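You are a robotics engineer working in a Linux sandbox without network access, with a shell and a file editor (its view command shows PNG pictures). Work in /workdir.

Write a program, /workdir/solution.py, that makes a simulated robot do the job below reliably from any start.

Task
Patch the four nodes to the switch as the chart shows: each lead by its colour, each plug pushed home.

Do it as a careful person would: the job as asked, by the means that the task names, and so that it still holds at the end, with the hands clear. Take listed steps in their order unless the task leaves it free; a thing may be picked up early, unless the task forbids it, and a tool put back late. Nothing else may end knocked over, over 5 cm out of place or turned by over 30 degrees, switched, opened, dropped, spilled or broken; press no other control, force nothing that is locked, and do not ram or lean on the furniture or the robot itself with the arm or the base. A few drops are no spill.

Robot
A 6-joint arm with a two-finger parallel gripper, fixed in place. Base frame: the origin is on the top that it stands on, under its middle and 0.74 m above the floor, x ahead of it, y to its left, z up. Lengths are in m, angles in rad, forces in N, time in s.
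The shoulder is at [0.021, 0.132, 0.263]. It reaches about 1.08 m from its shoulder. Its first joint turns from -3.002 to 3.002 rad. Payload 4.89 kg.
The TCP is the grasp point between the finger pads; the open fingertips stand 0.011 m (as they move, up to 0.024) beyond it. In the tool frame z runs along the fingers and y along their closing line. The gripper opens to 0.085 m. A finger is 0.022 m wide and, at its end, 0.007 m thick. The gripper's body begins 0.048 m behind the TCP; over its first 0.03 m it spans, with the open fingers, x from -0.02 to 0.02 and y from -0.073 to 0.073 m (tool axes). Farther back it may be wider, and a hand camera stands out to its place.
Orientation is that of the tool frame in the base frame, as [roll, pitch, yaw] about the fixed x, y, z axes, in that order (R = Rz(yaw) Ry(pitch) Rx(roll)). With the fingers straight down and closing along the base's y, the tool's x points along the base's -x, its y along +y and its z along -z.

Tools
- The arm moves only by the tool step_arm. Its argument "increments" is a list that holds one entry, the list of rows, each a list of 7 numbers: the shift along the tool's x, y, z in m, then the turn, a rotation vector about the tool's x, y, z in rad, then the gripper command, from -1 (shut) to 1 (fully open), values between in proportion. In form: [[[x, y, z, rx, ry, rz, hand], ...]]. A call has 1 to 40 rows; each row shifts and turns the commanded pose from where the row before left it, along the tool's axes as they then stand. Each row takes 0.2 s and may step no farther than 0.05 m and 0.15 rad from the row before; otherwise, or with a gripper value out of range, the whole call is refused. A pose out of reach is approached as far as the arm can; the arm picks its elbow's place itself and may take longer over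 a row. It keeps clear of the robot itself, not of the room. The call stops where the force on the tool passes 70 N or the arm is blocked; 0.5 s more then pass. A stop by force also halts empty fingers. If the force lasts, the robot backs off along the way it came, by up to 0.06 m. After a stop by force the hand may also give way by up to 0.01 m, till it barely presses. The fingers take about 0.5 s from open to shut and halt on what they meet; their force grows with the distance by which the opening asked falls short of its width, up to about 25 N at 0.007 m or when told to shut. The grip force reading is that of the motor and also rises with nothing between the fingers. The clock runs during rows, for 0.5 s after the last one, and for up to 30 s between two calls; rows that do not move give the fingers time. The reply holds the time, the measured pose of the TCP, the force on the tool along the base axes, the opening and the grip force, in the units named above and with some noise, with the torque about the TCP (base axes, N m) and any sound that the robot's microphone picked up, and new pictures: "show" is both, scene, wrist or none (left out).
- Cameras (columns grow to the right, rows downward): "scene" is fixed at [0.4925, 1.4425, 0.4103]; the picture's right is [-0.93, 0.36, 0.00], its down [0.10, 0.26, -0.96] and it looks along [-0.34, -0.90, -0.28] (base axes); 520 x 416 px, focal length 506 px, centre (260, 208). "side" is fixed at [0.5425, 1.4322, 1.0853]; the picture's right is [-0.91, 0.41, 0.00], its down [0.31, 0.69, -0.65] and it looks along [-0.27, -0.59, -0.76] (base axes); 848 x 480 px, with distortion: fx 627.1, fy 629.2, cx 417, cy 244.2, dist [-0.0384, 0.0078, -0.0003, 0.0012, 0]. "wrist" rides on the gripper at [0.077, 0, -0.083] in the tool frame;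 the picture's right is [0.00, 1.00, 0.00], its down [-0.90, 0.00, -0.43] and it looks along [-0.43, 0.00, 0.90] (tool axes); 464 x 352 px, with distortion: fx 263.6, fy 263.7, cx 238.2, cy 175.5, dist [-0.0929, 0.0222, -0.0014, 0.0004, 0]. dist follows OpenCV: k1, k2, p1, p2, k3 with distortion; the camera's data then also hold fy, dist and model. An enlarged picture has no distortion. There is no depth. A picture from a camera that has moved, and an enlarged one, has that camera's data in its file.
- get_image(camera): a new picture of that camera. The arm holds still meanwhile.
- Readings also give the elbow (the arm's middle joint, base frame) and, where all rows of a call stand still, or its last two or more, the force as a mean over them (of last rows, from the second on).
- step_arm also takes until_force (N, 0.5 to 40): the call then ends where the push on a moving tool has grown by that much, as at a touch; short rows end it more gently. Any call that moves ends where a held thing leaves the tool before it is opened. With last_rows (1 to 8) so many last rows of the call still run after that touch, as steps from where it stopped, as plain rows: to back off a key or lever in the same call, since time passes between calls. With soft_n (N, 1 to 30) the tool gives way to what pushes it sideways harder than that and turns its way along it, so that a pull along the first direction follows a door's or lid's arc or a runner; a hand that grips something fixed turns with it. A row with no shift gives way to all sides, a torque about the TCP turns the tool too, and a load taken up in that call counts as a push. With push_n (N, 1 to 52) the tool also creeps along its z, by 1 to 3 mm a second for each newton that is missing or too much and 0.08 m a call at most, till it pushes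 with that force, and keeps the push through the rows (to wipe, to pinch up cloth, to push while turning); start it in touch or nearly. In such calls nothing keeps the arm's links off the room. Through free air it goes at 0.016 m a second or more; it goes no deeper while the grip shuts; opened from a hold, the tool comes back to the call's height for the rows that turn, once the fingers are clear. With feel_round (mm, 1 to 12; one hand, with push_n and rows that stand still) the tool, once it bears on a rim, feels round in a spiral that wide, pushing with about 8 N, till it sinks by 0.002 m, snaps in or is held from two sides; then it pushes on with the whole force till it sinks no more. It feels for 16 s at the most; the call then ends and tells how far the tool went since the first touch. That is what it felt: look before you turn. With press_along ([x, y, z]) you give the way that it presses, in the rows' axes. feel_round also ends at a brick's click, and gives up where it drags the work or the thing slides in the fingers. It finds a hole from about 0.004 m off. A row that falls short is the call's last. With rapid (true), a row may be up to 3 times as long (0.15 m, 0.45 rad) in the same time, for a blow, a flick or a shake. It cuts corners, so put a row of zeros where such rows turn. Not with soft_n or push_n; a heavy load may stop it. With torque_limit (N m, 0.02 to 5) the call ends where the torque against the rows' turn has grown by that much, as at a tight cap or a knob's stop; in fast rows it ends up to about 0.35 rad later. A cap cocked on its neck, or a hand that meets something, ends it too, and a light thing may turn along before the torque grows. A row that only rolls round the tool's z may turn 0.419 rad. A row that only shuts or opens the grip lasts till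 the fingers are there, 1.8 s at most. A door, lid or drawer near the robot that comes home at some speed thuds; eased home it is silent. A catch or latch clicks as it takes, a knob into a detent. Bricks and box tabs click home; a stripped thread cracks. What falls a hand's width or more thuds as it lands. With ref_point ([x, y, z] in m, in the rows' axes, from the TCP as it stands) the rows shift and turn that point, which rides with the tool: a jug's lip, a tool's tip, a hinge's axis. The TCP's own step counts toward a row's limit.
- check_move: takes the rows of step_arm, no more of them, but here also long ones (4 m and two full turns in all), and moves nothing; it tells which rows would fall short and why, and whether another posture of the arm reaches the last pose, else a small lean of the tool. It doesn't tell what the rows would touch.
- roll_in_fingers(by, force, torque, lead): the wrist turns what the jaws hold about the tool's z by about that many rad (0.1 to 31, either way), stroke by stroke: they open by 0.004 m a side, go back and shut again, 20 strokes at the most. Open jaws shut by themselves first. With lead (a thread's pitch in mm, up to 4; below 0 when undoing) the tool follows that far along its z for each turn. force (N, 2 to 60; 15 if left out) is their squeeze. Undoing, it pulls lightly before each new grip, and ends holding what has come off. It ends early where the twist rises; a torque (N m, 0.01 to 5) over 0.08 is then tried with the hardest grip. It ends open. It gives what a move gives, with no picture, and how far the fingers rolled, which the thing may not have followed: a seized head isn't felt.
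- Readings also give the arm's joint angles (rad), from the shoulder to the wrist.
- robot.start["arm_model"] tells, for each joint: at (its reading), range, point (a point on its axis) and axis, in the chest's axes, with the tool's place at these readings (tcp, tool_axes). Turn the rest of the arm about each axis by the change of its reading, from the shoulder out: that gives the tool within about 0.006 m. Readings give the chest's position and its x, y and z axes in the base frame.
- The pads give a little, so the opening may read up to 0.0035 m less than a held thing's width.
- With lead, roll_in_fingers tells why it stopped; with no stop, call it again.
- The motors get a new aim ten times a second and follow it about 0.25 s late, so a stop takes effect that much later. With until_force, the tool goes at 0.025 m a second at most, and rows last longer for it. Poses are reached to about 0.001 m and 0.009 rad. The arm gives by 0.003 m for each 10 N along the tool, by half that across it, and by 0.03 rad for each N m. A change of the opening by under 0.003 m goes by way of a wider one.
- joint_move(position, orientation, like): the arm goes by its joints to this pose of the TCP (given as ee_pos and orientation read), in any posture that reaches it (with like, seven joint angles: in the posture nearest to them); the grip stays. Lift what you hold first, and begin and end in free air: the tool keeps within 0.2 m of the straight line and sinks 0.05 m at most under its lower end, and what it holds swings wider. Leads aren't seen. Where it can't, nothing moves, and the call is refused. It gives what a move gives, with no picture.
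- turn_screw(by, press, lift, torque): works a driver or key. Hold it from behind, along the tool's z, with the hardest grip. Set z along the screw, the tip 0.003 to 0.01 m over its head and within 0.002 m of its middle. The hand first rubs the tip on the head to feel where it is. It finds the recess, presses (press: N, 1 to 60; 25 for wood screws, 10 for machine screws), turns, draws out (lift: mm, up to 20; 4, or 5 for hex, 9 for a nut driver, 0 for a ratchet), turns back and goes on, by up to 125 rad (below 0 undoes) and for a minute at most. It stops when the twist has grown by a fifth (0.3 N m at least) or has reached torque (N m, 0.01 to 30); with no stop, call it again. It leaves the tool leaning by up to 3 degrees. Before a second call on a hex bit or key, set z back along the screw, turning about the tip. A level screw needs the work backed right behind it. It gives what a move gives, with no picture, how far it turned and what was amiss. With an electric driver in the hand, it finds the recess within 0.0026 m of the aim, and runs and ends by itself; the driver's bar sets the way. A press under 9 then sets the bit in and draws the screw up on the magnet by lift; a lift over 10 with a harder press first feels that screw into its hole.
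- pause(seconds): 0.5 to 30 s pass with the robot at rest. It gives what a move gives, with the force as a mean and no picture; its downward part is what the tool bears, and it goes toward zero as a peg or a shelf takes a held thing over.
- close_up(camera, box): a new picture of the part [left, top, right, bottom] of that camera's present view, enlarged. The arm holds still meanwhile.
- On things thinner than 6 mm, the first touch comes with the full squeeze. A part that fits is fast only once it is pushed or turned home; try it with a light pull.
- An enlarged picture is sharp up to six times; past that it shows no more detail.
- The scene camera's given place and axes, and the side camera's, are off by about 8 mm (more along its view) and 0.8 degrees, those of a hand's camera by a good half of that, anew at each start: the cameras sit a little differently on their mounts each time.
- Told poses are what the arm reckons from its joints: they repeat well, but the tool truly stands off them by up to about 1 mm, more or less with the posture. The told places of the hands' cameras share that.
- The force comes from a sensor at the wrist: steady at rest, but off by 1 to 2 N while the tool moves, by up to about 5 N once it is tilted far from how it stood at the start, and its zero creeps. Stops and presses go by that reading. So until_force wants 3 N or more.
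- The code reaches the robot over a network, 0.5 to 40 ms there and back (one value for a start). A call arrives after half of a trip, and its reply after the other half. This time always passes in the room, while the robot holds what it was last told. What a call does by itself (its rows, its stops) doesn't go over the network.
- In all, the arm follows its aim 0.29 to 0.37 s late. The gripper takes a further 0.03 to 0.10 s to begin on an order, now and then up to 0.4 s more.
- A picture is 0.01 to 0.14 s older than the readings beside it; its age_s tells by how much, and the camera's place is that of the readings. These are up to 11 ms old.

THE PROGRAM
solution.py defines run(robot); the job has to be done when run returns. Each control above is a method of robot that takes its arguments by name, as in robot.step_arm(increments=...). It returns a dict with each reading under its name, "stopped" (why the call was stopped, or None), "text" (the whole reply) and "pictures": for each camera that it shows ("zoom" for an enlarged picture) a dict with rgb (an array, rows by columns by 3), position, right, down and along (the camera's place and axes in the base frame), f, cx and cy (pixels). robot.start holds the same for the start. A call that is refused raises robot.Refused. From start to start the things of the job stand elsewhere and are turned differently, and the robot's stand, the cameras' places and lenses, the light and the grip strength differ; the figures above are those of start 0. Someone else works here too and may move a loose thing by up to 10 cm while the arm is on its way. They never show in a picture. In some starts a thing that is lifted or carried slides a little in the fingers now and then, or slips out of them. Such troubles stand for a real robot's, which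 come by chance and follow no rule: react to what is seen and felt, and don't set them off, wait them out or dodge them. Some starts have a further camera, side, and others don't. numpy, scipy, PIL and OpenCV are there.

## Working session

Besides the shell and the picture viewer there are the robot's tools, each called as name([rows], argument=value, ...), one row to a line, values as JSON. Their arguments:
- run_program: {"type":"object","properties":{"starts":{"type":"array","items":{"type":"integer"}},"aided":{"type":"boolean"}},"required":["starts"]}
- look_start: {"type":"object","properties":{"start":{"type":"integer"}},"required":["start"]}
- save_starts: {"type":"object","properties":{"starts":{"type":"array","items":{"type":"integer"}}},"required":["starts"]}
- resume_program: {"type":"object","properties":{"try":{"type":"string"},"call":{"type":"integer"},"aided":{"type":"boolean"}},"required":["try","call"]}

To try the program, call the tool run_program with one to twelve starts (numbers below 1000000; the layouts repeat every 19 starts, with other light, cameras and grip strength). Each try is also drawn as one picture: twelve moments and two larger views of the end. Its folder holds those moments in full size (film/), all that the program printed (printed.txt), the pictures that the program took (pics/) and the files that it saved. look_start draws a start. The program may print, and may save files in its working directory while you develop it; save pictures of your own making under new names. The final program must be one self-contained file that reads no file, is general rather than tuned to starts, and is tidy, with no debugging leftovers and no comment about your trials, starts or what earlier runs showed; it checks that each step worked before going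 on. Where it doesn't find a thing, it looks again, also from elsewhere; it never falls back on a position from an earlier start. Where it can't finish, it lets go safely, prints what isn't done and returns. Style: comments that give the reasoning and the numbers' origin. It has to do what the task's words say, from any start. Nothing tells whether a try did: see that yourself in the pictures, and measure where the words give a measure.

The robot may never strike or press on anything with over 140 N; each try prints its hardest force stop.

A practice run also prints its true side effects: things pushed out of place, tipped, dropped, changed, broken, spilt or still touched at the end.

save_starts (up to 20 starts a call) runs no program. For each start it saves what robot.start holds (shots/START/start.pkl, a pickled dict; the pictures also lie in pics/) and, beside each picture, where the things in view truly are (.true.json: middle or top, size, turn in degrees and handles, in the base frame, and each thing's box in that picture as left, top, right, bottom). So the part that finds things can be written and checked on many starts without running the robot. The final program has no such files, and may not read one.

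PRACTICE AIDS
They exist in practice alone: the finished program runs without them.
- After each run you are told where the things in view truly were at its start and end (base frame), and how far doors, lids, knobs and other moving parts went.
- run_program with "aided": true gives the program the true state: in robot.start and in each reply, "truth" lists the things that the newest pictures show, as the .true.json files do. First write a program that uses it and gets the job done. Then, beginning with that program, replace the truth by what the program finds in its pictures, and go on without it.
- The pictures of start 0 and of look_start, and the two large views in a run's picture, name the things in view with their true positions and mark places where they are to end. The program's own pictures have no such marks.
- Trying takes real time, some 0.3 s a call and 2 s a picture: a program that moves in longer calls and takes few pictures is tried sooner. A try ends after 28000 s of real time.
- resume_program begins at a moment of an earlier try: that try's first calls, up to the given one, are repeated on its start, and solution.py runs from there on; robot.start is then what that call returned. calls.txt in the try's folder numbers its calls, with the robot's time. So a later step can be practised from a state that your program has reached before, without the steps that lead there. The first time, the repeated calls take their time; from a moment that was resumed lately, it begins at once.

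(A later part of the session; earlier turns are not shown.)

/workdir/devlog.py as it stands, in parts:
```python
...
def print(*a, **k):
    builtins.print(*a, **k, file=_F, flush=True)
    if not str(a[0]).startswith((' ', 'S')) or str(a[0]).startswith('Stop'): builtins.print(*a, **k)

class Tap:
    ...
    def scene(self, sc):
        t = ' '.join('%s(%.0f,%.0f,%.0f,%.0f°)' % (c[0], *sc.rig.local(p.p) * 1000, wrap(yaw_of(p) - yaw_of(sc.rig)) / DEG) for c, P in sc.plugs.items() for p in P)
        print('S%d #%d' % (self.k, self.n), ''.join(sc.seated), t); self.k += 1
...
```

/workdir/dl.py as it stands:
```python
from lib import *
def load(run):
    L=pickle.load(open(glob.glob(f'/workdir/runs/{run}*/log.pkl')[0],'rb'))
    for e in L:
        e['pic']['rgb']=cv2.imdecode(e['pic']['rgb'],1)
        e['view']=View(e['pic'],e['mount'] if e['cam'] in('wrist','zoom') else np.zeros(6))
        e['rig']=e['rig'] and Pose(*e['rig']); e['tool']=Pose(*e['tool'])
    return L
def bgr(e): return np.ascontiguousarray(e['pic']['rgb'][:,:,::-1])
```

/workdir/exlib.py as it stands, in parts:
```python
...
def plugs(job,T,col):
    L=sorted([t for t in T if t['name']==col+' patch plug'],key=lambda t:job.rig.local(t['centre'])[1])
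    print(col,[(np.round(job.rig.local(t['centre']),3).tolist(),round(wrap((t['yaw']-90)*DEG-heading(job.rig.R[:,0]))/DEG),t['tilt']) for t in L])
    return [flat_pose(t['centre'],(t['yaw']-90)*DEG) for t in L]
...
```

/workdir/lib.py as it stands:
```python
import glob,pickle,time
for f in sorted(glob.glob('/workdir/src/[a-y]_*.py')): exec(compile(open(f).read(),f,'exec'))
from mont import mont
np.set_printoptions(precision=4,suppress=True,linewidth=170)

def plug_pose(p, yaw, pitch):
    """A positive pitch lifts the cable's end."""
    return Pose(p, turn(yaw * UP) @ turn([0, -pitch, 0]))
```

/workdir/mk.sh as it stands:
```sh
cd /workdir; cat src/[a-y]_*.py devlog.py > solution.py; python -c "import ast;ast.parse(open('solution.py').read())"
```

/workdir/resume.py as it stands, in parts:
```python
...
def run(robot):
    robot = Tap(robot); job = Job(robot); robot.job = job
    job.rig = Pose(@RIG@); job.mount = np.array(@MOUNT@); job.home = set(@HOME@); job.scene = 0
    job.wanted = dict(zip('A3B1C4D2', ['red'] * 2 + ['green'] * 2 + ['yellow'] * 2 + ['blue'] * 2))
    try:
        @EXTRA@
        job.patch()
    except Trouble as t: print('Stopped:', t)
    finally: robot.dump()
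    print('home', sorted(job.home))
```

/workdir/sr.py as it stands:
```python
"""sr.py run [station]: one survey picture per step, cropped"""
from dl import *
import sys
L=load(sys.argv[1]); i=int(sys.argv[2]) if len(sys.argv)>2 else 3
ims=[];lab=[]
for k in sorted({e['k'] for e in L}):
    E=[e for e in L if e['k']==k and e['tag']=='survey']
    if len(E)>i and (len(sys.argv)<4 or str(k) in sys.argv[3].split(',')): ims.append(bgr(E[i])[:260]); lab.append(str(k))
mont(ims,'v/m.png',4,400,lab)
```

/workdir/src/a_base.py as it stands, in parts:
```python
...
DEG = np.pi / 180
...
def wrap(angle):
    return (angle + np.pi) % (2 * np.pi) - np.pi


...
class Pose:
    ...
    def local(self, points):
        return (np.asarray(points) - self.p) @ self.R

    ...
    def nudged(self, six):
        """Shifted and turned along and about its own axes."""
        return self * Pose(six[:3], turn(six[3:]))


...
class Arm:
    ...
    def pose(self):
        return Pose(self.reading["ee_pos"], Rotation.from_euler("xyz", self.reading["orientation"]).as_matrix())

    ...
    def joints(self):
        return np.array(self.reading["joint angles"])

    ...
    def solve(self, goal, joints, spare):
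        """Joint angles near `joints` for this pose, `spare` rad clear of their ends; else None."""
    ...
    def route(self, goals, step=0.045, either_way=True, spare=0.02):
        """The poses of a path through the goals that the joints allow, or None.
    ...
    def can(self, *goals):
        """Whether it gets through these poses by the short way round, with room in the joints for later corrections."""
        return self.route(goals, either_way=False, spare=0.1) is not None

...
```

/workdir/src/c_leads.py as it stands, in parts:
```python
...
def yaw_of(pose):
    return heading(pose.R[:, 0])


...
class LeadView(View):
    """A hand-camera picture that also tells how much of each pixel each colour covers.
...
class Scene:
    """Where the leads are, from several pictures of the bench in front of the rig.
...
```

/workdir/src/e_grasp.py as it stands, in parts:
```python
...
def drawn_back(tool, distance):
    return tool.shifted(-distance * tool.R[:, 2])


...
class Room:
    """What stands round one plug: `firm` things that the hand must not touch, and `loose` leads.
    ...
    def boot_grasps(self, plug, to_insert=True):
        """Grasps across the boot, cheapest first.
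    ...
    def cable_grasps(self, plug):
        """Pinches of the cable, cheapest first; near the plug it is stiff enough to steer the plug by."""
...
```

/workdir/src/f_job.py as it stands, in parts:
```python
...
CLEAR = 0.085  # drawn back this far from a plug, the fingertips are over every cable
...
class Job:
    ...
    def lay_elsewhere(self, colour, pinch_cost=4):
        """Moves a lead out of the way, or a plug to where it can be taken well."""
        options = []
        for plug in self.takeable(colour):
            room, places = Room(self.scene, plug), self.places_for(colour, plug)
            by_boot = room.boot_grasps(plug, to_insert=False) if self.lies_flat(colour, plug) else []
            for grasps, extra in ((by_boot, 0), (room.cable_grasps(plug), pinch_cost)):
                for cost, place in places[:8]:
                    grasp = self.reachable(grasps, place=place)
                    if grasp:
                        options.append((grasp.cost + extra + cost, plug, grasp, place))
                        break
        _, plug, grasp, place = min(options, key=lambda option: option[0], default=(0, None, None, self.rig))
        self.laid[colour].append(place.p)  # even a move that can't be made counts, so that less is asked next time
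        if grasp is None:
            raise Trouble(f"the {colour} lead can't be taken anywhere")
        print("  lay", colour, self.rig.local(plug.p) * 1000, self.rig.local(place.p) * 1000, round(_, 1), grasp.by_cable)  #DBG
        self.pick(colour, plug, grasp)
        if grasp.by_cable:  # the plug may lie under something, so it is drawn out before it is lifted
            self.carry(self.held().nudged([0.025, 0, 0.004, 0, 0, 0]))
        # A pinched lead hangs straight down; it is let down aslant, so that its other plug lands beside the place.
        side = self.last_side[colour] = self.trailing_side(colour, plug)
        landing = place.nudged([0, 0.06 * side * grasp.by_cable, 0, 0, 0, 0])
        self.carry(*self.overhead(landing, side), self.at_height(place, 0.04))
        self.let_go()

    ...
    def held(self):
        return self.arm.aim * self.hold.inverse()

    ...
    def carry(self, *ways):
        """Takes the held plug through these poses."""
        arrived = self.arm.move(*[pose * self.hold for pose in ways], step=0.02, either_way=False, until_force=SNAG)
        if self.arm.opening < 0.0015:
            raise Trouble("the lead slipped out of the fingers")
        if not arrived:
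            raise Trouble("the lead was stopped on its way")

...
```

```bash
cd /workdir; cat runs/025_start203/details.txt; python sr.py 025_start203
```

```text
S0 #8 A32 y(198,68,10,-36°) y(191,45,6,17°) g(143,-107,6,6°) g(145,-148,6,5°) b(137,-30,11,60°)
  next blue False {('blue', 'red')} ['yellow']
  above [-1.7 -0.3 -2.6] 1 5 0.256 False  gentle 0.0152  cost 0.7 grip 0.0132 [-0.1 -0.   1.5]
the blue plug didn't lie flat; looking again
   [18 stop: stopped in row 2: the force on the tool changed by as much as was aske]
S1 #28 A32 y(198,68,10,-37°) y(191,44,6,17°) g(143,-107,6,6°) g(146,-148,6,5°) b(138,-32,11,62°)
  next blue False {('blue', 'red')} ['yellow']
  lay blue [138.1 -31.8  11.2] [60. 65.  6.] 5.6 True
  cost 1.6 grip 0.0032 [0.1 0.1 1.1]
  heights [70, 70]S2 #47 A32 y(198,68,10,-37°) y(191,44,6,17°) g(143,-107,6,6°) g(146,-148,6,5°) b(77,14,13,-21°)
  next blue False {('blue', 'red')} ['yellow', 'blue']
  lay blue [76.5 14.5 12.8] [60. 95.  6.] 6.5 True
  cost 2.5 grip 0.0027 [ 0.1 -0.1  1.3]
  heights [70, 70]   [56 stop: stopped in row 8: the force on the tool changed by as much as was aske]
S3 #66 A32 y(198,68,6,-35°) y(191,44,6,17°) g(143,-107,6,6°) g(146,-148,6,5°) b(80,63,6,-68°)
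  next blue False {('blue', 'red')} ['yellow', 'blue']
  above [-2.4 -0.5  0. ] 1 4 0.18 True  gentle 0.0156  cost 0.0 grip 0.0149 [-0.5  0.6  1. ]
  rig 4/D [-1.2 -0.3 -0.7 -0.3]  hover D [-0.8 -2.5  1.8] 2.0 0.087 across 1.9
   [87 stop: stopped in row 2: it sank and bears again, or is held from two sides; ]
  push 15/2 15/8 feel 5/3 5/9 4/11 4/12 1/10 True [ 0.7  1.7 -0.1] pull -5.1 0.2
S4 #106 A32D y(198,69,6,-36°) y(192,45,6,17°) g(144,-106,6,6°) g(147,-147,6,5°)
  next green False {('blue', 'red')} ['yellow']
  first green 1 [100. -80.  70.] 1:1 1:2 1:0 1:1 1:1 1:2 B:5 B:6 B:4 B:6 B:5 B:9
  above [-0.6  0.8  0. ] -1 0 0.014 True  gentle 0.0152  cost 0.3 grip 0.0144 [-0.1  1.   1.3]
  heights [290, 290, 290]  rig B4/ [1.2 0.3 0.5 0.3]  hover 1 [-2.3 -2.1 -1.2] -3.3 0.019 across 0.1
  push 14/0 11/1 9/4 7/4 6/5 5/6 5/8 4/11 3/12 1/9 True [ 1.  -0.2 -0. ] pull -4.6 0.2
S5 #148 A312D y(198,68,6,-36°) y(191,44,6,17°) g(134,-175,6,73°)
  next green False {('green', 'red'), ('blue', 'red')} ['yellow']
  above [0.7 0.2 0. ] 1 -3 0.029 True  gentle 0.0152  cost 2.0 grip 0.0144 [ 0.2 -0.3  1.3]
  hover B [-4.3 -2.1 -1.7] 1.4 0.016 across 1.3
  push 13/0 11/1 9/4 7/4 7/4 6/6 5/9 4/11 2/10 1/9 True [0.8 0.  0.5] pull -5.2 0.3
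S6 #185 A3B12D y(191,44,6,17°) y(198,68,6,-35°)
  next yellow False {('green', 'red'), ('blue', 'red')} ['yellow']
  lay yellow [190.8  44.4   6. ] [190.   42.5   6. ] 3.2 False
  above [-0.   2.3  0. ] -1 5 0.088 True  gentle 0.0156  cost 3.1 grip 0.0144 [-0.2 -0.7  1.3]
  heights [290, 290, 290]   [196 stop: stopped in row 5: the force on the tool changed by as much as was aske]
S7 #206 A3B12D y(190,40,6,-1°) y(223,126,6,-59°)
  next yellow False {('green', 'red'), ('blue', 'red')} ['yellow']
  first yellow C [130.  68.  70.] C:7 C:9 C:4 C:6 C:2 C:4
  above [-1.4 -1.   0. ] 1 2 0.036 True  gentle 0.0144  cost 0.0 grip 0.0144 [-0.5  0.8  0.8]
  heights [290, 290, 290]  hover C [-3.3 -1.8 -2.3] -4.8 0.01 across 0.2
  push 14/0 11/2 9/4 7/4 7/4 6/6 5/8 5/9 4/11 2/10 1/9 True [ 0.6  0.2 -0.7] pull -6.8 0.3
S8 #248 A3CB12D y(155,-5,6,105°)
  next yellow False {('green', 'red'), ('blue', 'red')} ['yellow']
  lay yellow [154.8  -4.6   6. ] [120.  23.   6.] 0.9 False
  above [1.2 0.7 0. ] 0 2 0.056 True  gentle 0.0149  cost 0.9 grip 0.0144 [-0.8  1.1  1.1]
  heights [70, 70]S9 #269 A3CB12D y(98,16,6,76°)
  next yellow False {('green', 'red'), ('blue', 'red')} ['yellow']
  lay yellow [97.5 16.   6. ] [150.  23.   6.] 21.2 True
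   [273 stop: stopped in row 6: the force on the tool changed by as much as was aske]
the fingers met something beside the yellow plug; looking again
S10 #283 A3CB12D y(98,16,6,76°)
  next yellow False {('green', 'red'), ('blue', 'red')} ['yellow']
  lay yellow [97.6 16.   6. ] [150.  -7.   6.] 16.5 True
  cost 12.2 grip 0.0032 [-0.3  0.   1.5]
a pose is out of reach; looking again
  skip 0.1 0.17 0.19
S11 #304 A3CB12D y(96,15,6,79°)
  next yellow False {('green', 'red'), ('blue', 'red')} ['yellow']
  lay yellow [95.8 14.8  6. ] [120.  23.   6.] 7.3 True
  cost 13.3 grip 0.0036 [-0.3  0.2  1.3]
a pose is out of reach; looking again
S12 #319 A3CB12D y(95,14,6,82°)
  next yellow False {('green', 'red'), ('blue', 'red'), ('blue', 'yellow')} ['yellow']
  lay yellow [95.5 14.   6. ] [150.  23.   6.] 28.2 True
   [323 stop: stopped in row 6: the force on the tool changed by as much as was aske]
the fingers met something beside the yellow plug; looking again
S13 #333 A3CB12D y(96,14,6,81°)
  next yellow False {('green', 'red'), ('blue', 'red')} ['yellow']
  lay yellow [95.7 14.1  6. ] [150.  -7.   6.] 21.9 True
  cost 13.6 grip 0.0032 [-0.3 -0.1  1.1]
a pose is out of reach; looking again
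  skip 0.1 0.17 0.19
S14 #354 A3CB12D y(95,14,6,81°)
  next yellow False {('green', 'red'), ('blue', 'red'), ('blue', 'yellow')} ['yellow']
  lay yellow [94.8 14.3  6. ] [120.  -7.   6.] 5.3 True
  cost 10.8 grip 0.0036 [-0.2  0.4  1.3]
a pose is out of reach; looking again
Stopped: too many troubles (dev)
home ['1', '2', '3', 'A', 'B', 'C', 'D']
```

View /workdir/v/m.png

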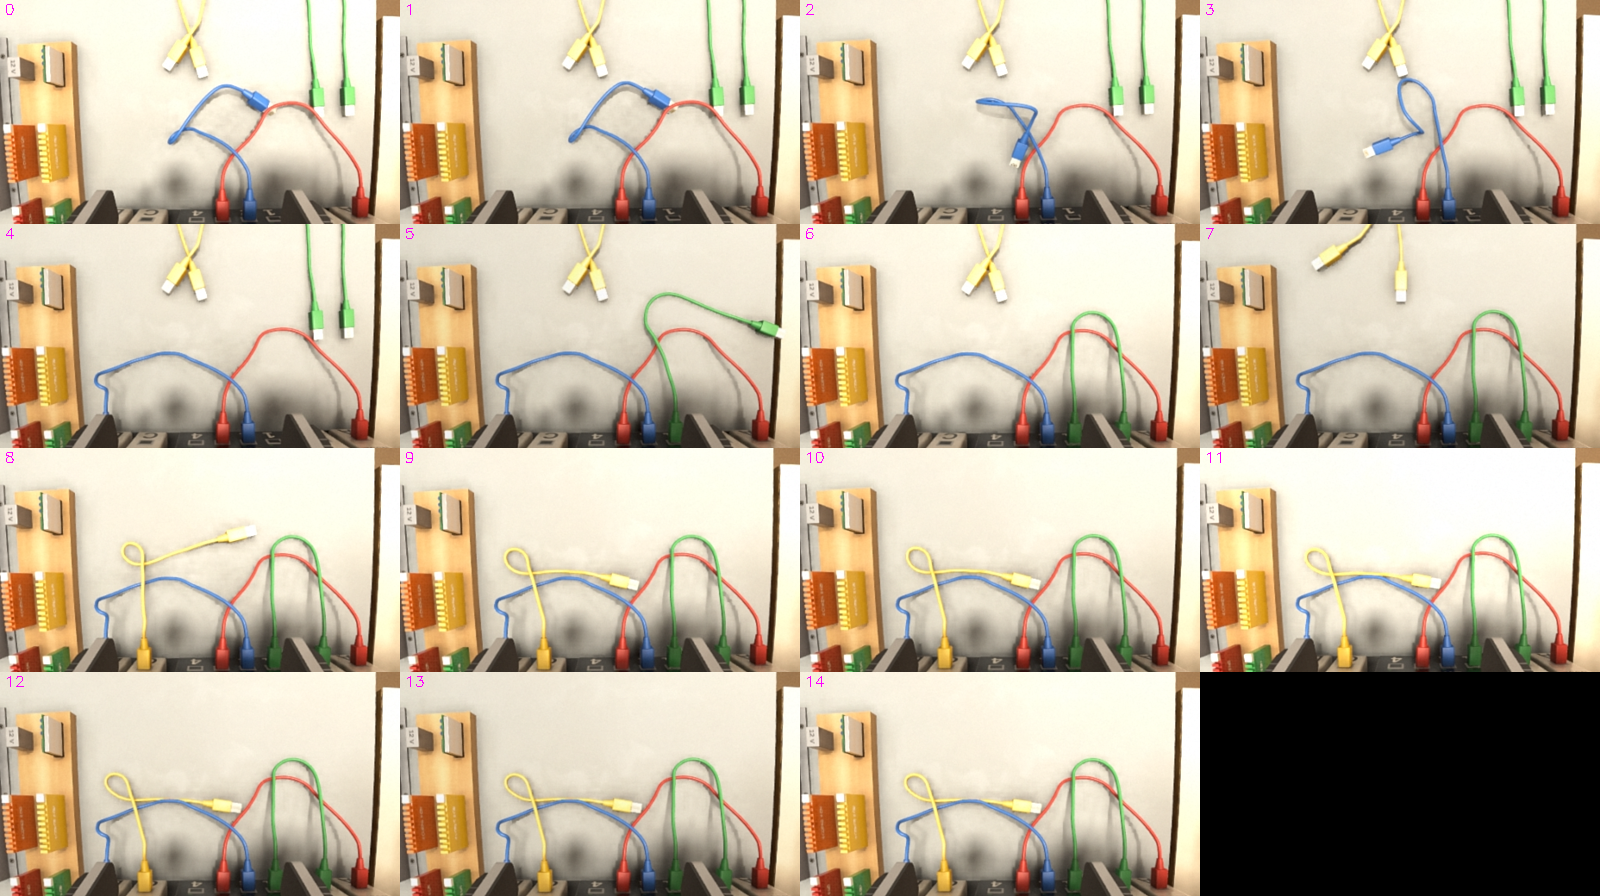

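```bash
cd /workdir; cat > kin.py <<'E'
"""offline job at a logged survey, with a kinematic stand-in for the robot"""
from dl import *
def job_at(run,k,home,layout,wide=False):
    L=load(run); E=[e for e in L if e['k']==k and e['tag'] in('survey','wide')]
    s=pickle.load(open(f'shots/{layout}/start.pkl','rb'))
    class R: start=s
    job=Job(R); e=E[-1]; job.rig=e['rig']; job.mount=e['mount']; job.home=set(home)
    V=[LeadView(e['pic'],e['mount'],e['white'],e['tool']) for e in E]
    job.scene=Scene(V,job.rig,set(home),len(E)>4); job.wanted=dict(zip('A3B1C4D2', ['red'] * 2 + ['green'] * 2 + ['yellow'] * 2 + ['blue'] * 2))
    put(job.arm,e['tool']); return job
def put(arm,*goals):
    j=arm.joints
    for p in arm.route(goals): j=arm.solve(p,j,0.0)
    g=goals[-1]; arm.reading=dict(arm.reading); arm.reading['joint angles']=j; arm.reading['ee_pos']=g.p; arm.reading['orientation']=Rotation.from_matrix(g.R).as_euler('xyz'); arm.aim=g
    return j
E
cat > t22.py <<'E'
from kin import *
job=job_at('025_start203',10,'A3CB12D',13); arm=job.arm; print(arm.joints)
plug=job.scene.plugs['yellow'][0]; room=Room(job.scene,plug)
def show(G):
  for g in G[:400]:
    ok=arm.can(drawn_back(g.tool,CLEAR),g.tool)
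    if ok or g in G[:6]: print(round(g.cost,1),ok,job.rig.local(g.tool.p)*1000,round(wrap(yaw_of(g.tool)-yaw_of(job.rig))/DEG),g.opening)
    if ok: return g
show(room.boot_grasps(plug)); print(); show(room.boot_grasps(plug,False)); print(); g=show(room.cable_grasps(plug))
print(put(arm,drawn_back(g.tool,CLEAR),g.tool)); job.hold=g.hold
print(arm.route([job.held().nudged([0.025,0,0.004,0,0,0])*job.hold],either_way=False) is not None)
E
python t22.py; grep -n "" runs/025_start203/calls.txt | sed -n '500,516p'
```

```text
[ 1.3741  0.7975  0.      1.1654  2.0342  1.9128 -1.7679]
31.3 False [99.8227 24.9192 26.8292] 76 0.023899999999999998
31.6 False [99.8227 24.9192 26.8292] 76 0.0199
31.6 False [100.7866  28.7304  27.2002] 76 0.023899999999999998
31.7 False [100.6808  28.3123  26.8292] 76 0.023899999999999998
31.7 False [99.609  24.0743 26.0973] 76 0.023899999999999998
31.7 False [99.8227 24.9192 28.8292] 76 0.023899999999999998
32.6 True [102.7409  23.6081  26.8292] 56 0.030859786696749374

25.6 True [99.2563 10.0119 26.8292] -74 0.029437753112603694

10.3 True [112.9575 149.1247  24.2   ] 56 0.015
[ 1.2479  1.3182  0.      0.5176  1.8358  1.5708 -2.8531]
False
500:500 990.2 s get_image
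501:501 991.6 s step_arm
502:502 991.6 s get_image
503:503 993.1 s step_arm
504:504 993.1 s get_image
505:505 999.0 s step_arm
506:506 1001.2 s step_arm
507:507 1002.2 s step_arm
508:508 1004.7 s step_arm
509:509 1006.1 s step_arm
510:510 1007.5 s step_arm
511:511 1009.2 s step_arm
512:512 1012.2 s step_arm
513:513 1012.2 s get_image
514:514 1014.5 s step_arm
515:515 1014.5 s get_image
516:516 1016.8 s step_arm
```

```bash
cd /workdir; python - <<'E'
p='src/f_job.py'; s=open(p).read()
def rep(a,b):
    global s
    assert s.count(a)==1,(s.count(a),a)
    s=s.replace(a,b)
rep('''        if grasp.by_cable:  # the plug may lie under something, so it is drawn out before it is lifted
            self.carry(self.held().nudged([0.025, 0, 0.004, 0, 0, 0]))
''','''        drawn_out = self.held().nudged([0.025, 0, 0.004, 0, 0, 0])
        if grasp.by_cable and self.arm.can(drawn_out * self.hold):  # the plug may lie under something
            self.carry(drawn_out)
''')
open(p,'w').write(s)
E
sh mk.sh
```

```text
(no output)
```

run_program(starts=[380,391,392,393,395,203,383,386,389,397], aided=true)

```text
start 380: the program ran to its end; ended at 1001 s after 474 calls; force stops 0; side effects: none; picture: runs/026_start380/film.png
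truly, at the start (base frame, m): red patch lead middle [0.31, 0.762, 0.003]; red patch plug middle [0.216, 0.759, 0.006], turned 78.0 degrees; red patch plug middle [0.225, 0.801, 0.007], turned 79.0 degrees; green patch lead middle [0.234, 0.6, 0.003]; green patch plug middle [0.142, 0.584, 0.006], turned 87.0 degrees; green patch plug middle [0.144, 0.627, 0.006], turned 87.0 degrees; yellow patch lead middle [0.22, 0.806, 0.003]; yellow patch plug middle [0.131, 0.776, 0.006], turned 95.0 degrees; yellow patch plug middle [0.127, 0.819, 0.006], turned 95.0 degrees; blue patch lead middle [0.238, 0.721, 0.003]; blue patch plug middle [0.163, 0.683, 0.006], turned 120.0 degrees; blue patch plug middle [0.141, 0.72, 0.006], turned 120.0 degrees; orange t-shirt middle [0.127, 0.393, 0.03], its own corners (two of the hem, then the upper outer ends) [[0.162, 0.382, 0.001], [0.152, 0.324, 0.002], [0.171, 0.361, 0.023], [0.092, 0.393, 0.001]], the middle of its top edge [0.093, 0.329, 0.002], 21% lying open
truly, at the end (base frame, m): red patch lead middle [0.17, 0.665, 0.022]; red patch plug middle [0.09, 0.587, 0.042], turned 90.0 degrees; red patch plug middle [0.092, 0.75, 0.042], turned 86.0 degrees; green patch lead middle [0.179, 0.661, 0.023]; green patch plug middle [0.091, 0.633, 0.042], turned 89.0 degrees; green patch plug middle [0.092, 0.691, 0.042], turned 89.0 degrees; yellow patch lead middle [0.182, 0.807, 0.021]; yellow patch plug middle [0.093, 0.78, 0.042], turned 89.0 degrees; yellow patch plug middle [0.096, 0.839, 0.042], turned 89.0 degrees; blue patch lead middle [0.172, 0.795, 0.021]; blue patch plug middle [0.093, 0.722, 0.042], turned 92.0 degrees; blue patch plug middle [0.096, 0.884, 0.042], turned 88.0 degrees; patch rig middle [0.031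, 0.737, 0.039], turned 89.0 degrees; yellow node module middle [0.178, 0.955, 0.03], turned 90.0 degrees; green node module middle [0.083, 0.955, 0.03], turned 90.0 degrees; patch chart middle [-0.11, 0.755, 0.13], turned 97.0 degrees
All four leads are patched and latched.

start 391: the program ran to its end; ended at 918 s after 472 calls; force stops 0; side effects: none; picture: runs/026_start391/film.png
truly, at the start (base frame, m): red patch lead middle [0.286, 0.777, 0.003]; red patch plug middle [0.195, 0.758, 0.006], turned 89.0 degrees; red patch plug middle [0.195, 0.801, 0.006], turned 87.0 degrees; green patch lead middle [0.325, 0.622, 0.003]; green patch plug middle [0.233, 0.601, 0.006], turned 90.0 degrees; green patch plug middle [0.233, 0.644, 0.006], turned 90.0 degrees; yellow patch lead middle [0.315, 0.844, 0.019]; yellow patch plug middle [0.226, 0.858, 0.009], turned -7.0 degrees; yellow patch plug middle [0.238, 0.892, 0.007], turned 150.0 degrees; blue patch lead middle [0.252, 0.676, 0.003]; blue patch plug middle [0.158, 0.661, 0.006], turned 84.0 degrees; blue patch plug middle [0.163, 0.704, 0.006], turned 84.0 degrees; patch chart middle [-0.106, 0.742, 0.13], turned 88.0 degrees; patch rig middle [0.038, 0.737, 0.04], turned 91.0 degrees; orange t-shirt middle [0.127, 0.393, 0.03], its own corners (two of the hem, then the upper outer ends) [[0.162, 0.382, 0.002], [0.152, 0.324, 0.002], [0.171, 0.361, 0.023], [0.092, 0.393, 0.002]], the middle of its top edge [0.093, 0.33, 0.002], 21% lying open
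truly, at the end (base frame, m): red patch lead middle [0.18, 0.672, 0.025]; red patch plug middle [0.101, 0.59, 0.042], turned 93.0 degrees; red patch plug middle [0.099, 0.753, 0.042], turned 89.0 degrees; green patch lead middle [0.189, 0.665, 0.024]; green patch plug middle [0.101, 0.635, 0.042], turned 91.0 degrees; green patch plug middle [0.1, 0.694, 0.042], turned 91.0 degrees; yellow patch lead middle [0.185, 0.82, 0.023]; yellow patch plug middle [0.098, 0.784, 0.042], turned 91.0 degrees; yellow patch plug middle [0.097, 0.841, 0.042], turned 91.0 degrees; blue patch lead middle [0.177, 0.809, 0.022]; blue patch plug middle [0.099, 0.724, 0.042], turned 94.0 degrees; blue patch plug middle [0.096, 0.887, 0.042], turned 90.0 degrees; patch rig middle [0.037, 0.737, 0.04], turned 91.0 degrees; yellow node module middle [0.178, 0.955, 0.031], turned 90.0 degrees; green node module middle [0.083, 0.955, 0.031], turned 90.0 degrees; patch chart middle [-0.106, 0.742, 0.13], turned 88.0 degrees
the yellow plug didn't lie flat; looking again
the yellow plug didn't lie flat; looking again
All four leads are patched and latched.

start 392: the program ran to its end; ended at 830 s after 423 calls; force stops 0; side effects: none; picture: runs/026_start392/film.png
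truly, at the start (base frame, m): red patch lead middle [0.253, 0.781, 0.003]; red patch plug middle [0.164, 0.752, 0.006], turned 95.0 degrees; red patch plug middle [0.16, 0.795, 0.006], turned 95.0 degrees; green patch lead middle [0.319, 0.6, 0.004]; green patch plug middle [0.226, 0.595, 0.006], turned 80.0 degrees; green patch plug middle [0.233, 0.637, 0.007], turned 80.0 degrees; yellow patch lead middle [0.318, 0.864, 0.003]; yellow patch plug middle [0.232, 0.827, 0.006], turned 100.0 degrees; yellow patch plug middle [0.225, 0.87, 0.006], turned 100.0 degrees; blue patch lead middle [0.234, 0.637, 0.003]; blue patch plug middle [0.14, 0.639, 0.006], turned 75.0 degrees; blue patch plug middle [0.151, 0.681, 0.006], turned 75.0 degrees; orange t-shirt middle [0.127, 0.393, 0.03], its own corners (two of the hem, then the upper outer ends) [[0.162, 0.382, 0.002], [0.152, 0.324, 0.002], [0.171, 0.361, 0.023], [0.092, 0.393, 0.002]], the middle of its top edge [0.093, 0.33, 0.002], 21% lying open
truly, at the end (base frame, m): red patch lead middle [0.179, 0.672, 0.023]; red patch plug middle [0.1, 0.592, 0.042], turned 92.0 degrees; red patch plug middle [0.1, 0.754, 0.042], turned 87.0 degrees; green patch lead middle [0.188, 0.666, 0.023]; green patch plug middle [0.1, 0.637, 0.042], turned 90.0 degrees; green patch plug middle [0.1, 0.695, 0.042], turned 90.0 degrees; yellow patch lead middle [0.187, 0.814, 0.024]; yellow patch plug middle [0.099, 0.785, 0.042], turned 90.0 degrees; yellow patch plug middle [0.099, 0.843, 0.042], turned 90.0 degrees; blue patch lead middle [0.179, 0.808, 0.022]; blue patch plug middle [0.099, 0.726, 0.042], turned 93.0 degrees; blue patch plug middle [0.1, 0.889, 0.042], turned 89.0 degrees; patch rig middle [0.038, 0.74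, 0.04], turned 90.0 degrees; yellow node module middle [0.178, 0.955, 0.031], turned 90.0 degrees; green node module middle [0.083, 0.955, 0.031], turned 90.0 degrees; patch chart middle [-0.099, 0.759, 0.13], turned 90.0 degrees
All four leads are patched and latched.

start 393: the program ran to its end; ended at 904 s after 481 calls; force stops 0; side effects: none; picture: runs/026_start393/film.png
truly, at the start (base frame, m): red patch lead middle [0.245, 0.788, 0.003]; red patch plug middle [0.155, 0.76, 0.006], turned 93.0 degrees; red patch plug middle [0.152, 0.803, 0.006], turned 93.0 degrees; green patch lead middle [0.332, 0.618, 0.003]; green patch plug middle [0.242, 0.592, 0.006], turned 94.0 degrees; green patch plug middle [0.24, 0.635, 0.006], turned 94.0 degrees; yellow patch lead middle [0.344, 0.816, 0.003]; yellow patch plug middle [0.255, 0.79, 0.007], turned 92.0 degrees; yellow patch plug middle [0.252, 0.833, 0.006], turned 93.0 degrees; blue patch lead middle [0.249, 0.684, 0.003]; blue patch plug middle [0.156, 0.67, 0.006], turned 85.0 degrees; blue patch plug middle [0.16, 0.713, 0.006], turned 85.0 degrees
truly, at the end (base frame, m): red patch lead middle [0.185, 0.676, 0.02]; red patch plug middle [0.108, 0.595, 0.042], turned 92.0 degrees; red patch plug middle [0.106, 0.758, 0.042], turned 89.0 degrees; green patch lead middle [0.195, 0.67, 0.023]; green patch plug middle [0.107, 0.641, 0.042], turned 91.0 degrees; green patch plug middle [0.106, 0.698, 0.042], turned 91.0 degrees; yellow patch lead middle [0.194, 0.817, 0.028]; yellow patch plug middle [0.105, 0.788, 0.042], turned 91.0 degrees; yellow patch plug middle [0.104, 0.847, 0.042], turned 91.0 degrees; blue patch lead middle [0.185, 0.81, 0.026]; blue patch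 plug middle [0.107, 0.729, 0.042], turned 90.0 degrees; blue patch plug middle [0.104, 0.892, 0.042], turned 90.0 degrees; patch rig middle [0.044, 0.743, 0.04], turned 91.0 degrees; yellow node module middle [0.178, 0.955, 0.031], turned 90.0 degrees; green node module middle [0.083, 0.955, 0.031], turned 90.0 degrees; patch chart middle [-0.082, 0.736, 0.13], turned 87.0 degrees
All four leads are patched and latched.

start 395: the program ran to its end; ended at 964 s after 471 calls; force stops 0; side effects: none; picture: runs/026_start395/film.png
truly, at the start (base frame, m): red patch lead middle [0.229, 0.783, 0.003]; red patch plug middle [0.141, 0.754, 0.006], turned 95.0 degrees; red patch plug middle [0.135, 0.795, 0.006], turned 92.0 degrees; green patch lead middle [0.31, 0.61, 0.003]; green patch plug middle [0.217, 0.6, 0.006], turned 83.0 degrees; green patch plug middle [0.222, 0.643, 0.006], turned 83.0 degrees; yellow patch lead middle [0.239, 0.835, 0.004]; yellow patch plug middle [0.151, 0.862, 0.006], turned 60.0 degrees; yellow patch plug middle [0.161, 0.88, 0.006], turned 73.0 degrees; blue patch lead middle [0.306, 0.759, 0.004]; blue patch plug middle [0.215, 0.737, 0.006], turned 90.0 degrees; blue patch plug middle [0.214, 0.78, 0.007], turned 90.0 degrees
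truly, at the end (base frame, m): red patch lead middle [0.177, 0.672, 0.021]; red patch plug middle [0.099, 0.592, 0.042], turned 91.0 degrees; red patch plug middle [0.098, 0.754, 0.042], turned 88.0 degrees; green patch lead middle [0.186, 0.666, 0.022]; green patch plug middle [0.097, 0.637, 0.042], turned 90.0 degrees; green patch plug middle [0.098, 0.695, 0.042], turned 90.0 degrees; yellow patch lead middle [0.186, 0.818, 0.024]; yellow patch plug middle [0.098, 0.785, 0.042], turned 90.0 degrees; yellow patch plug middle [0.097, 0.843, 0.042], turned 90.0 degrees; blue patch lead middle [0.177, 0.807, 0.022]; blue patch plug middle [0.098, 0.726, 0.042], turned 93.0 degrees; blue patch plug middle [0.098, 0.888, 0.042], turned 87.0 degrees; patch rig middle [0.036, 0.74, 0.04], turned 90.0 degrees; yellow node module middle [0.176, 0.955, 0.031], turned 90.0 degrees; green node module middle [0.081, 0.955, 0.031], turned 90.0 degrees; orange node module middle [0.176, 0.997, 0.031], turned 90.0 degrees
All four leads are patched and latched.

start 203: the program ran to its end; ended at 754 s after 400 calls; force stops 0; side effects: none; picture: runs/026_start203/film.png
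truly, at the start (base frame, m): red patch lead middle [0.245, 0.788, 0.003]; red patch plug middle [0.155, 0.76, 0.006], turned 93.0 degrees; red patch plug middle [0.152, 0.803, 0.006], turned 93.0 degrees; green patch lead middle [0.332, 0.618, 0.003]; green patch plug middle [0.242, 0.592, 0.006], turned 94.0 degrees; green patch plug middle [0.24, 0.635, 0.006], turned 94.0 degrees; yellow patch lead middle [0.344, 0.816, 0.003]; yellow patch plug middle [0.255, 0.79, 0.007], turned 92.0 degrees; yellow patch plug middle [0.252, 0.833, 0.006], turned 93.0 degrees; blue patch lead middle [0.249, 0.684, 0.003]; blue patch plug middle [0.156, 0.67, 0.006], turned 85.0 degrees; blue patch plug middle [0.16, 0.713, 0.006], turned 85.0 degrees; orange t-shirt middle [0.127, 0.393, 0.03], its own corners (two of the hem, then the upper outer ends) [[0.162, 0.382, 0.002], [0.152, 0.324, 0.002], [0.171, 0.361, 0.023], [0.092, 0.393, 0.001]], the middle of its top edge [0.093, 0.33, 0.002], 21% lying open; patch rig middle [0.048, 0.742, 0.04], turned 89.0 degrees
truly, at the end (base frame, m): red patch lead middle [0.188, 0.673, 0.022]; red patch plug middle [0.108, 0.593, 0.042], turned 92.0 degrees; red patch plug middle [0.109, 0.756, 0.042], turned 87.0 degrees; green patch lead middle [0.197, 0.666, 0.023]; green patch plug middle [0.109, 0.638, 0.042], turned 89.0 degrees; green patch plug middle [0.11, 0.697, 0.042], turned 89.0 degrees; yellow patch lead middle [0.198, 0.814, 0.023]; yellow patch plug middle [0.11, 0.786, 0.042], turned 89.0 degrees; yellow patch plug middle [0.112, 0.844, 0.042], turned 89.0 degrees; blue patch lead middle [0.189, 0.809, 0.024]; blue patch plug middle [0.109, 0.727, 0.042], turned 92.0 degrees; blue patch plug middle [0.111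, 0.89, 0.042], turned 87.0 degrees; patch rig middle [0.048, 0.742, 0.04], turned 89.0 degrees; yellow node module middle [0.178, 0.955, 0.031], turned 90.0 degrees; green node module middle [0.083, 0.955, 0.031], turned 90.0 degrees; patch chart middle [-0.082, 0.736, 0.13], turned 87.0 degrees
All four leads are patched and latched.

start 383: the program ran to its end; ended at 899 s after 475 calls; force stops 0; side effects: none; picture: runs/026_start383/film.png
truly, at the start (base frame, m): red patch lead middle [0.283, 0.789, 0.003]; red patch plug middle [0.191, 0.768, 0.006], turned 89.0 degrees; red patch plug middle [0.191, 0.811, 0.006], turned 89.0 degrees; green patch lead middle [0.255, 0.582, 0.003]; green patch plug middle [0.162, 0.583, 0.006], turned 77.0 degrees; green patch plug middle [0.172, 0.625, 0.006], turned 77.0 degrees; yellow patch lead middle [0.302, 0.886, 0.003]; yellow patch plug middle [0.212, 0.863, 0.006], turned 91.0 degrees; yellow patch plug middle [0.211, 0.906, 0.006], turned 91.0 degrees; blue patch lead middle [0.303, 0.708, 0.003]; blue patch plug middle [0.215, 0.673, 0.006], turned 98.0 degrees; blue patch plug middle [0.209, 0.716, 0.006], turned 98.0 degrees
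truly, at the end (base frame, m): red patch lead middle [0.191, 0.675, 0.021]; red patch plug middle [0.114, 0.593, 0.042], turned 93.0 degrees; red patch plug middle [0.11, 0.755, 0.042], turned 88.0 degrees; green patch lead middle [0.2, 0.668, 0.022]; green patch plug middle [0.113, 0.638, 0.042], turned 91.0 degrees; green patch plug middle [0.111, 0.696, 0.042], turned 91.0 degrees; yellow patch lead middle [0.197, 0.816, 0.024]; yellow patch plug middle [0.109, 0.786, 0.042], turned 91.0 degrees; yellow patch plug middle [0.109, 0.844, 0.042], turned 90.0 degrees; blue patch lead middle [0.189, 0.81, 0.024]; blue patch plug middle [0.112, 0.727, 0.042], turned 94.0 degrees; blue patch plug middle [0.107, 0.889, 0.042], turned 89.0 degrees; patch rig middle [0.049, 0.74, 0.04], turned 91.0 degrees; yellow node module middle [0.178, 0.955, 0.031], turned 90.0 degrees; green node module middle [0.083, 0.955, 0.031], turned 90.0 degrees; power module middle [0.278, 0.955, 0.026], turned 90.0 degrees
All four leads are patched and latched.

start 386: the program ran to its end; ended at 839 s after 439 calls; force stops 0; side effects: none; picture: runs/026_start386/film.png
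truly, at the start (base frame, m): red patch lead middle [0.283, 0.791, 0.003]; red patch plug middle [0.193, 0.762, 0.006], turned 95.0 degrees; red patch plug middle [0.19, 0.805, 0.006], turned 95.0 degrees; green patch lead middle [0.266, 0.614, 0.003]; green patch plug middle [0.174, 0.595, 0.006], turned 89.0 degrees; green patch plug middle [0.175, 0.638, 0.006], turned 89.0 degrees; yellow patch lead middle [0.309, 0.891, 0.003]; yellow patch plug middle [0.218, 0.87, 0.006], turned 90.0 degrees; yellow patch plug middle [0.218, 0.913, 0.006], turned 90.0 degrees; blue patch lead middle [0.247, 0.7, 0.003]; blue patch plug middle [0.156, 0.676, 0.006], turned 91.0 degrees; blue patch plug middle [0.155, 0.719, 0.006], turned 91.0 degrees; orange t-shirt middle [0.127, 0.393, 0.03], its own corners (two of the hem, then the upper outer ends) [[0.162, 0.382, 0.002], [0.152, 0.324, 0.002], [0.171, 0.361, 0.023], [0.092, 0.393, 0.002]], the middle of its top edge [0.093, 0.329, 0.002], 21% lying open
truly, at the end (base frame, m): red patch lead middle [0.187, 0.678, 0.022]; red patch plug middle [0.109, 0.597, 0.042], turned 93.0 degrees; red patch plug middle [0.107, 0.759, 0.042], turned 88.0 degrees; green patch lead middle [0.196, 0.671, 0.022]; green patch plug middle [0.108, 0.642, 0.042], turned 90.0 degrees; green patch plug middle [0.107, 0.7, 0.042], turned 90.0 degrees; yellow patch lead middle [0.195, 0.819, 0.025]; yellow patch plug middle [0.107, 0.79, 0.042], turned 90.0 degrees; yellow patch plug middle [0.107, 0.848, 0.042], turned 90.0 degrees; blue patch lead middle [0.186, 0.813, 0.021]; blue patch plug middle [0.108, 0.731, 0.042], turned 93.0 degrees; blue patch plug middle [0.106, 0.893, 0.042], turned 88.0 degrees; patch rig middle [0.045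, 0.744, 0.04], turned 90.0 degrees; yellow node module middle [0.178, 0.955, 0.031], turned 90.0 degrees; green node module middle [0.083, 0.955, 0.031], turned 90.0 degrees; orange node module middle [0.178, 0.997, 0.031], turned 90.0 degrees
All four leads are patched and latched.

start 389: the program ran to its end; ended at 1020 s after 493 calls; force stops 0; side effects: none; picture: runs/026_start389/film.png
truly, at the start (base frame, m): red patch lead middle [0.262, 0.765, 0.003]; red patch plug middle [0.168, 0.762, 0.006], turned 79.0 degrees; red patch plug middle [0.176, 0.804, 0.006], turned 79.0 degrees; green patch lead middle [0.226, 0.62, 0.003]; green patch plug middle [0.135, 0.599, 0.006], turned 90.0 degrees; green patch plug middle [0.135, 0.642, 0.006], turned 90.0 degrees; yellow patch lead middle [0.28, 0.859, 0.003]; yellow patch plug middle [0.187, 0.849, 0.006], turned 83.0 degrees; yellow patch plug middle [0.192, 0.892, 0.006], turned 83.0 degrees; blue patch lead middle [0.313, 0.687, 0.003]; blue patch plug middle [0.222, 0.663, 0.006], turned 92.0 degrees; blue patch plug middle [0.221, 0.706, 0.006], turned 92.0 degrees; patch rig middle [0.038, 0.74, 0.04], turned 90.0 degrees; patch chart middle [-0.108, 0.758, 0.13], turned 87.0 degrees; orange t-shirt middle [0.127, 0.393, 0.03], its own corners (two of the hem, then the upper outer ends) [[0.162, 0.382, 0.002], [0.152, 0.324, 0.002], [0.171, 0.361, 0.023], [0.092, 0.393, 0.002]], the middle of its top edge [0.093, 0.329, 0.002], 21% lying open
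truly, at the end (base frame, m): red patch lead middle [0.179, 0.671, 0.022]; red patch plug middle [0.1, 0.592, 0.042], turned 92.0 degrees; red patch plug middle [0.1, 0.754, 0.042], turned 87.0 degrees; green patch lead middle [0.188, 0.666, 0.022]; green patch plug middle [0.1, 0.637, 0.042], turned 90.0 degrees; green patch plug middle [0.1, 0.695, 0.042], turned 90.0 degrees; yellow patch lead middle [0.189, 0.813, 0.025]; yellow patch plug middle [0.1, 0.785, 0.042], turned 90.0 degrees; yellow patch plug middle [0.1, 0.843, 0.042], turned 90.0 degrees; blue patch lead middle [0.18, 0.806, 0.024]; blue patch plug middle [0.099, 0.725, 0.042], turned 91.0 degrees; blue patch plug middle [0.1, 0.888, 0.042], turned 88.0 degrees; patch rig middle [0.038, 0.74, 0.04], turned 90.0 degrees; yellow node module middle [0.178, 0.955, 0.031], turned 90.0 degrees; green node module middle [0.083, 0.955, 0.031], turned 90.0 degrees; patch chart middle [-0.108, 0.758, 0.13], turned 87.0 degrees
All four leads are patched and latched.

start 397: the program ran to its end; ended at 860 s after 446 calls; force stops 0; side effects: none; picture: runs/026_start397/film.png
truly, at the start (base frame, m): red patch lead middle [0.231, 0.759, 0.003]; red patch plug middle [0.137, 0.758, 0.006], turned 77.0 degrees; red patch plug middle [0.147, 0.8, 0.006], turned 77.0 degrees; green patch lead middle [0.248, 0.633, 0.003]; green patch plug middle [0.167, 0.587, 0.006], turned 107.0 degrees; green patch plug middle [0.154, 0.628, 0.006], turned 107.0 degrees; yellow patch lead middle [0.308, 0.847, 0.003]; yellow patch plug middle [0.214, 0.844, 0.006], turned 79.0 degrees; yellow patch plug middle [0.223, 0.886, 0.006], turned 79.0 degrees; blue patch lead middle [0.321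, 0.692, 0.003]; blue patch plug middle [0.229, 0.669, 0.006], turned 92.0 degrees; blue patch plug middle [0.229, 0.712, 0.006], turned 90.0 degrees; orange t-shirt middle [0.127, 0.393, 0.03], its own corners (two of the hem, then the upper outer ends) [[0.162, 0.382, 0.001], [0.152, 0.324, 0.002], [0.171, 0.361, 0.023], [0.092, 0.393, 0.001]], the middle of its top edge [0.093, 0.329, 0.002], 21% lying open
truly, at the end (base frame, m): red patch lead middle [0.177, 0.668, 0.021]; red patch plug middle [0.095, 0.591, 0.042], turned 91.0 degrees; red patch plug middle [0.101, 0.753, 0.042], turned 85.0 degrees; green patch lead middle [0.186, 0.661, 0.023]; green patch plug middle [0.097, 0.636, 0.042], turned 88.0 degrees; green patch plug middle [0.099, 0.694, 0.042], turned 88.0 degrees; yellow patch lead middle [0.192, 0.81, 0.025]; yellow patch plug middle [0.102, 0.784, 0.042], turned 88.0 degrees; yellow patch plug middle [0.104, 0.842, 0.042], turned 88.0 degrees; blue patch lead middle [0.183, 0.804, 0.024]; blue patch plug middle [0.1, 0.725, 0.042], turned 90.0 degrees; blue patch plug middle [0.107, 0.888, 0.042], turned 87.0 degrees; patch rig middle [0.039, 0.742, 0.039], turned 88.0 degrees; yellow node module middle [0.178, 0.955, 0.03], turned 90.0 degrees; green node module middle [0.083, 0.955, 0.03], turned 90.0 degrees; patch chart middle [-0.101, 0.73, 0.13], turned 89.0 degrees
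All four leads are patched and latched.
```

```bash
cd /workdir; for d in runs/026*; do echo "== $d: steps $(grep -c '  next' $d/details.txt) lays $(grep -c '  lay' $d/details.txt) pinches $(grep -c '  lay.*True' $d/details.txt) feel $(grep -c 'feel' $d/details.txt) unsnapped $(grep -c 'push.*False' $d/details.txt)"; done; cat runs/026_start391/details.txt | cut -c1-190 | head -50; python sr.py 026_start391
```

```text
== runs/026_start203: steps 10 lays 2 pinches 0 feel 2 unsnapped 0
== runs/026_start380: steps 12 lays 4 pinches 0 feel 0 unsnapped 0
== runs/026_start383: steps 13 lays 5 pinches 0 feel 0 unsnapped 0
== runs/026_start386: steps 12 lays 4 pinches 0 feel 1 unsnapped 0
== runs/026_start389: steps 13 lays 5 pinches 1 feel 0 unsnapped 0
== runs/026_start391: steps 13 lays 3 pinches 1 feel 0 unsnapped 0
== runs/026_start392: steps 11 lays 3 pinches 0 feel 0 unsnapped 0
== runs/026_start393: steps 13 lays 4 pinches 0 feel 0 unsnapped 1
== runs/026_start395: steps 14 lays 6 pinches 2 feel 1 unsnapped 0
== runs/026_start397: steps 12 lays 4 pinches 0 feel 0 unsnapped 0
S0 #27  r(108,18,6,-2°) r(109,61,6,-4°) y(141,119,6,-6°) y(153,151,6,-32°) g(145,-96,6,-2°) g(144,-140,6,-1°) b(75,-36,6,-7°) b(70,-79,6,-7°)
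  next red True  ['yellow']
  lay red [108.   18.1   6. ] [190.    7.5   6. ] 0.8 False
  above [-0.2 -0.   0. ] 0 0 0.017 True  gentle 0.0148  cost 0.0 grip 0.0144 [-0.1 -0.5  0.8]
  heights [290, 290, 290]S1 #48  r(190,5,6,-8°) r(211,78,6,-26°) y(141,118,6,-6°) y(153,151,6,-32°) g(145,-96,6,-2°) g(144,-140,6,-1°) b(75,-36,6,-7°) b(70,-79,6,-6°)
  next blue False  ['yellow']
  first blue D [70. 89. 70.] D:0 D:-0 D:2 D:2 D:5 D:5 2:7 2:8 2:10 2:11 2:12 2:11
  above [-0.6  0.2  0. ] 0 1 0.024 True  gentle 0.0144  cost 0.0 grip 0.0144 [-0.4 -0.3  0.8]
  heights [290, 290]  rig 4/D [-0.7  0.   0.1  0. ]  hover D [-3.9  0.4 -2.8] -5.5 0.079 across 0.1
  push 13/0 11/2 8/5 7/5 6/5 5/7 5/9 4/10 4/12 1/10 -0/10 True [-0.1 -0.1 -0.3] pull -5.2 0.2
S2 #91 D r(212,79,6,-26°) r(191,6,6,-8°) y(139,119,6,-7°) y(153,152,6,-31°) g(145,-96,6,-1°) g(144,-139,6,-1°) b(124,17,6,65°)
  next blue False {('blue', 'yellow')} ['yellow']
  above [-0.7  0.1  0. ] 0 1 0.043 True  gentle 0.0148  cost 0.7 grip 0.0144 [-0.5  0.2  0.5]
  rig BC/ [ 1.2  0.2 -1.1  0.2]  hover 2 [-0.1  0.5  1.2] 1.1 0.024 across 1.0
  push 14/0 11/1 9/3 6/4 6/6 5/8 4/11 4/12 0/9 True [0.3 0.  0.6] pull -4.7 0.3
S3 #131 2D r(212,77,6,-26°) r(191,4,6,-9°) y(139,118,6,-8°) y(154,151,6,-32°) g(145,-98,6,-1°) g(143,-141,6,-1°)
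  next red False  ['yellow']
  first red A [ 100. -114.   70.] 3:12 3:12 3:14 3:14 3:14 3:14 A:1 A:3 A:-0 A:0 A:0 A:-0
  above [-1.   0.3  0. ] 0 4 0.016 True  gentle 0.0144  cost 0.0 grip 0.0144 [-0.6 -0.5  1.4]
  heights [290, 290]  rig 1/ [-0.9 -0.  -0.6 -0. ]  hover A [0.  0.3 1.1] 0.1 0.003 across 0.9
  push 14/-0 12/0 9/3 6/3 5/7 4/10 3/11 1/10 -0/10 True [-0.4  0.  -0.4] pull -5.4 0.3
S4 #171 A2D r(159,-19,6,-79°) y(140,118,6,-8°) y(155,151,6,-32°) g(144,-141,6,-1°) g(145,-97,6,-1°)
  next red False {('red', 'green')} ['yellow']
  above [-1.2 -0.2  0. ] 0 4 0.016 True  gentle 0.0151  cost 0.0 grip 0.0144 [-0.5 -0.2  1.2]
  rig BC/ [ 0.1 -0.4  1.3 -0.4]  hover 3 [-0.5  0.   0. ] -1.1 0.014 across 0.3
  push 14/-0 11/0 8/3 6/3 5/6 4/9 3/10 3/12 -0/9 True [-0.5 -0.1 -0.4] pull -5.4 0.2
S5 #211 A32D y(139,118,9,-9°) y(154,152,6,-32°) g(145,-96,6,-1°) g(144,-140,6,-1°)
  next yellow False {('red', 'blue')} ['yellow']
  first yellow 4 [100.  80.  70.] 4:3 4:9 4:3 4:9 4:3 4:9 C:7 C:7 C:5 C:6 C:3 C:4
  above [ 0.3  0.2 -0.2] 1 -11 0.088 False  gentle 0.0151  cost 0.3 grip 0.0124 [-0.8 -1.1  1.6]
the yellow plug didn't lie flat; looking again
S6 #230 A32D y(139,120,6,-7°) y(154,153,6,-31°) g(145,-96,6,-1°) g(144,-140,6,-1°)
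  next yellow False {('red', 'blue')} ['yellow']
  first yellow C [130.  68.  70.] C:7 C:7 C:5 C:6 C:3 C:4
  above [-1.5 -0.3  0. ] 2 -19 0.171 True  gentle 0.0151  cost 0.5 grip 0.0124 [-0.4 -0.7  1.2]
  roll 1 [190.  112.5   6. ]
  heights [190, 290, 140]the yellow plug didn't lie flat; looking again
  skip 0.1 0.17 0.19
S7 #257 A32D y(219,48,6,26°) y(188,115,6,-2°) g(145,-96,6,-1°) g(144,-139,6,-1°)
  next green False {('red', 'blue')} 
  first green 1 [100. -80.  70.] 1:0 1:1 1:0 1:1 1:1 1:2 B:6 B:6 B:4 B:6 B:4 B:6
  above [-0.3  0.   0. ] 0 0 0.018 True  gentle 0.0148  cost 0.0 grip 0.0144 [-0.1 -0.6  1.2]
  heights [290, 290, 290]  rig 4/ [-0.3  0.4 -0.5  0.4]  hover 1 [-0.3  0.4  0.3] -1.4 0.008 across 0.4
  push 14/0 12/2 9/4 7/4 7/4 6/7 5/9 5/11 3/11 1/10 True [1.3 0.2 0. ] pull -6.8 -0.0
  skip 0.1 0.17 0.19
S8 #305 A312D y(219,48,6,26°) y(189,114,6,-2°) g(136,-172,6,73°)
  next green False {('red', 'blue'), ('green', 'red')} 
  above [0.  0.1 0. ] 1 -3 0.03 True  gentle 0.0151  cost 2.0 grip 0.0148 [-0.3  0.2  0.4]
  hover B [-3.7  0.1 -1. ] 0.5 0.007 across 1.4
  push 15/1 12/2 10/5 8/4 7/5 7/8 6/10 5/11 3/11 1/10 True [ 1.2 -0.5  0.9] pull -5.0 0.3
```

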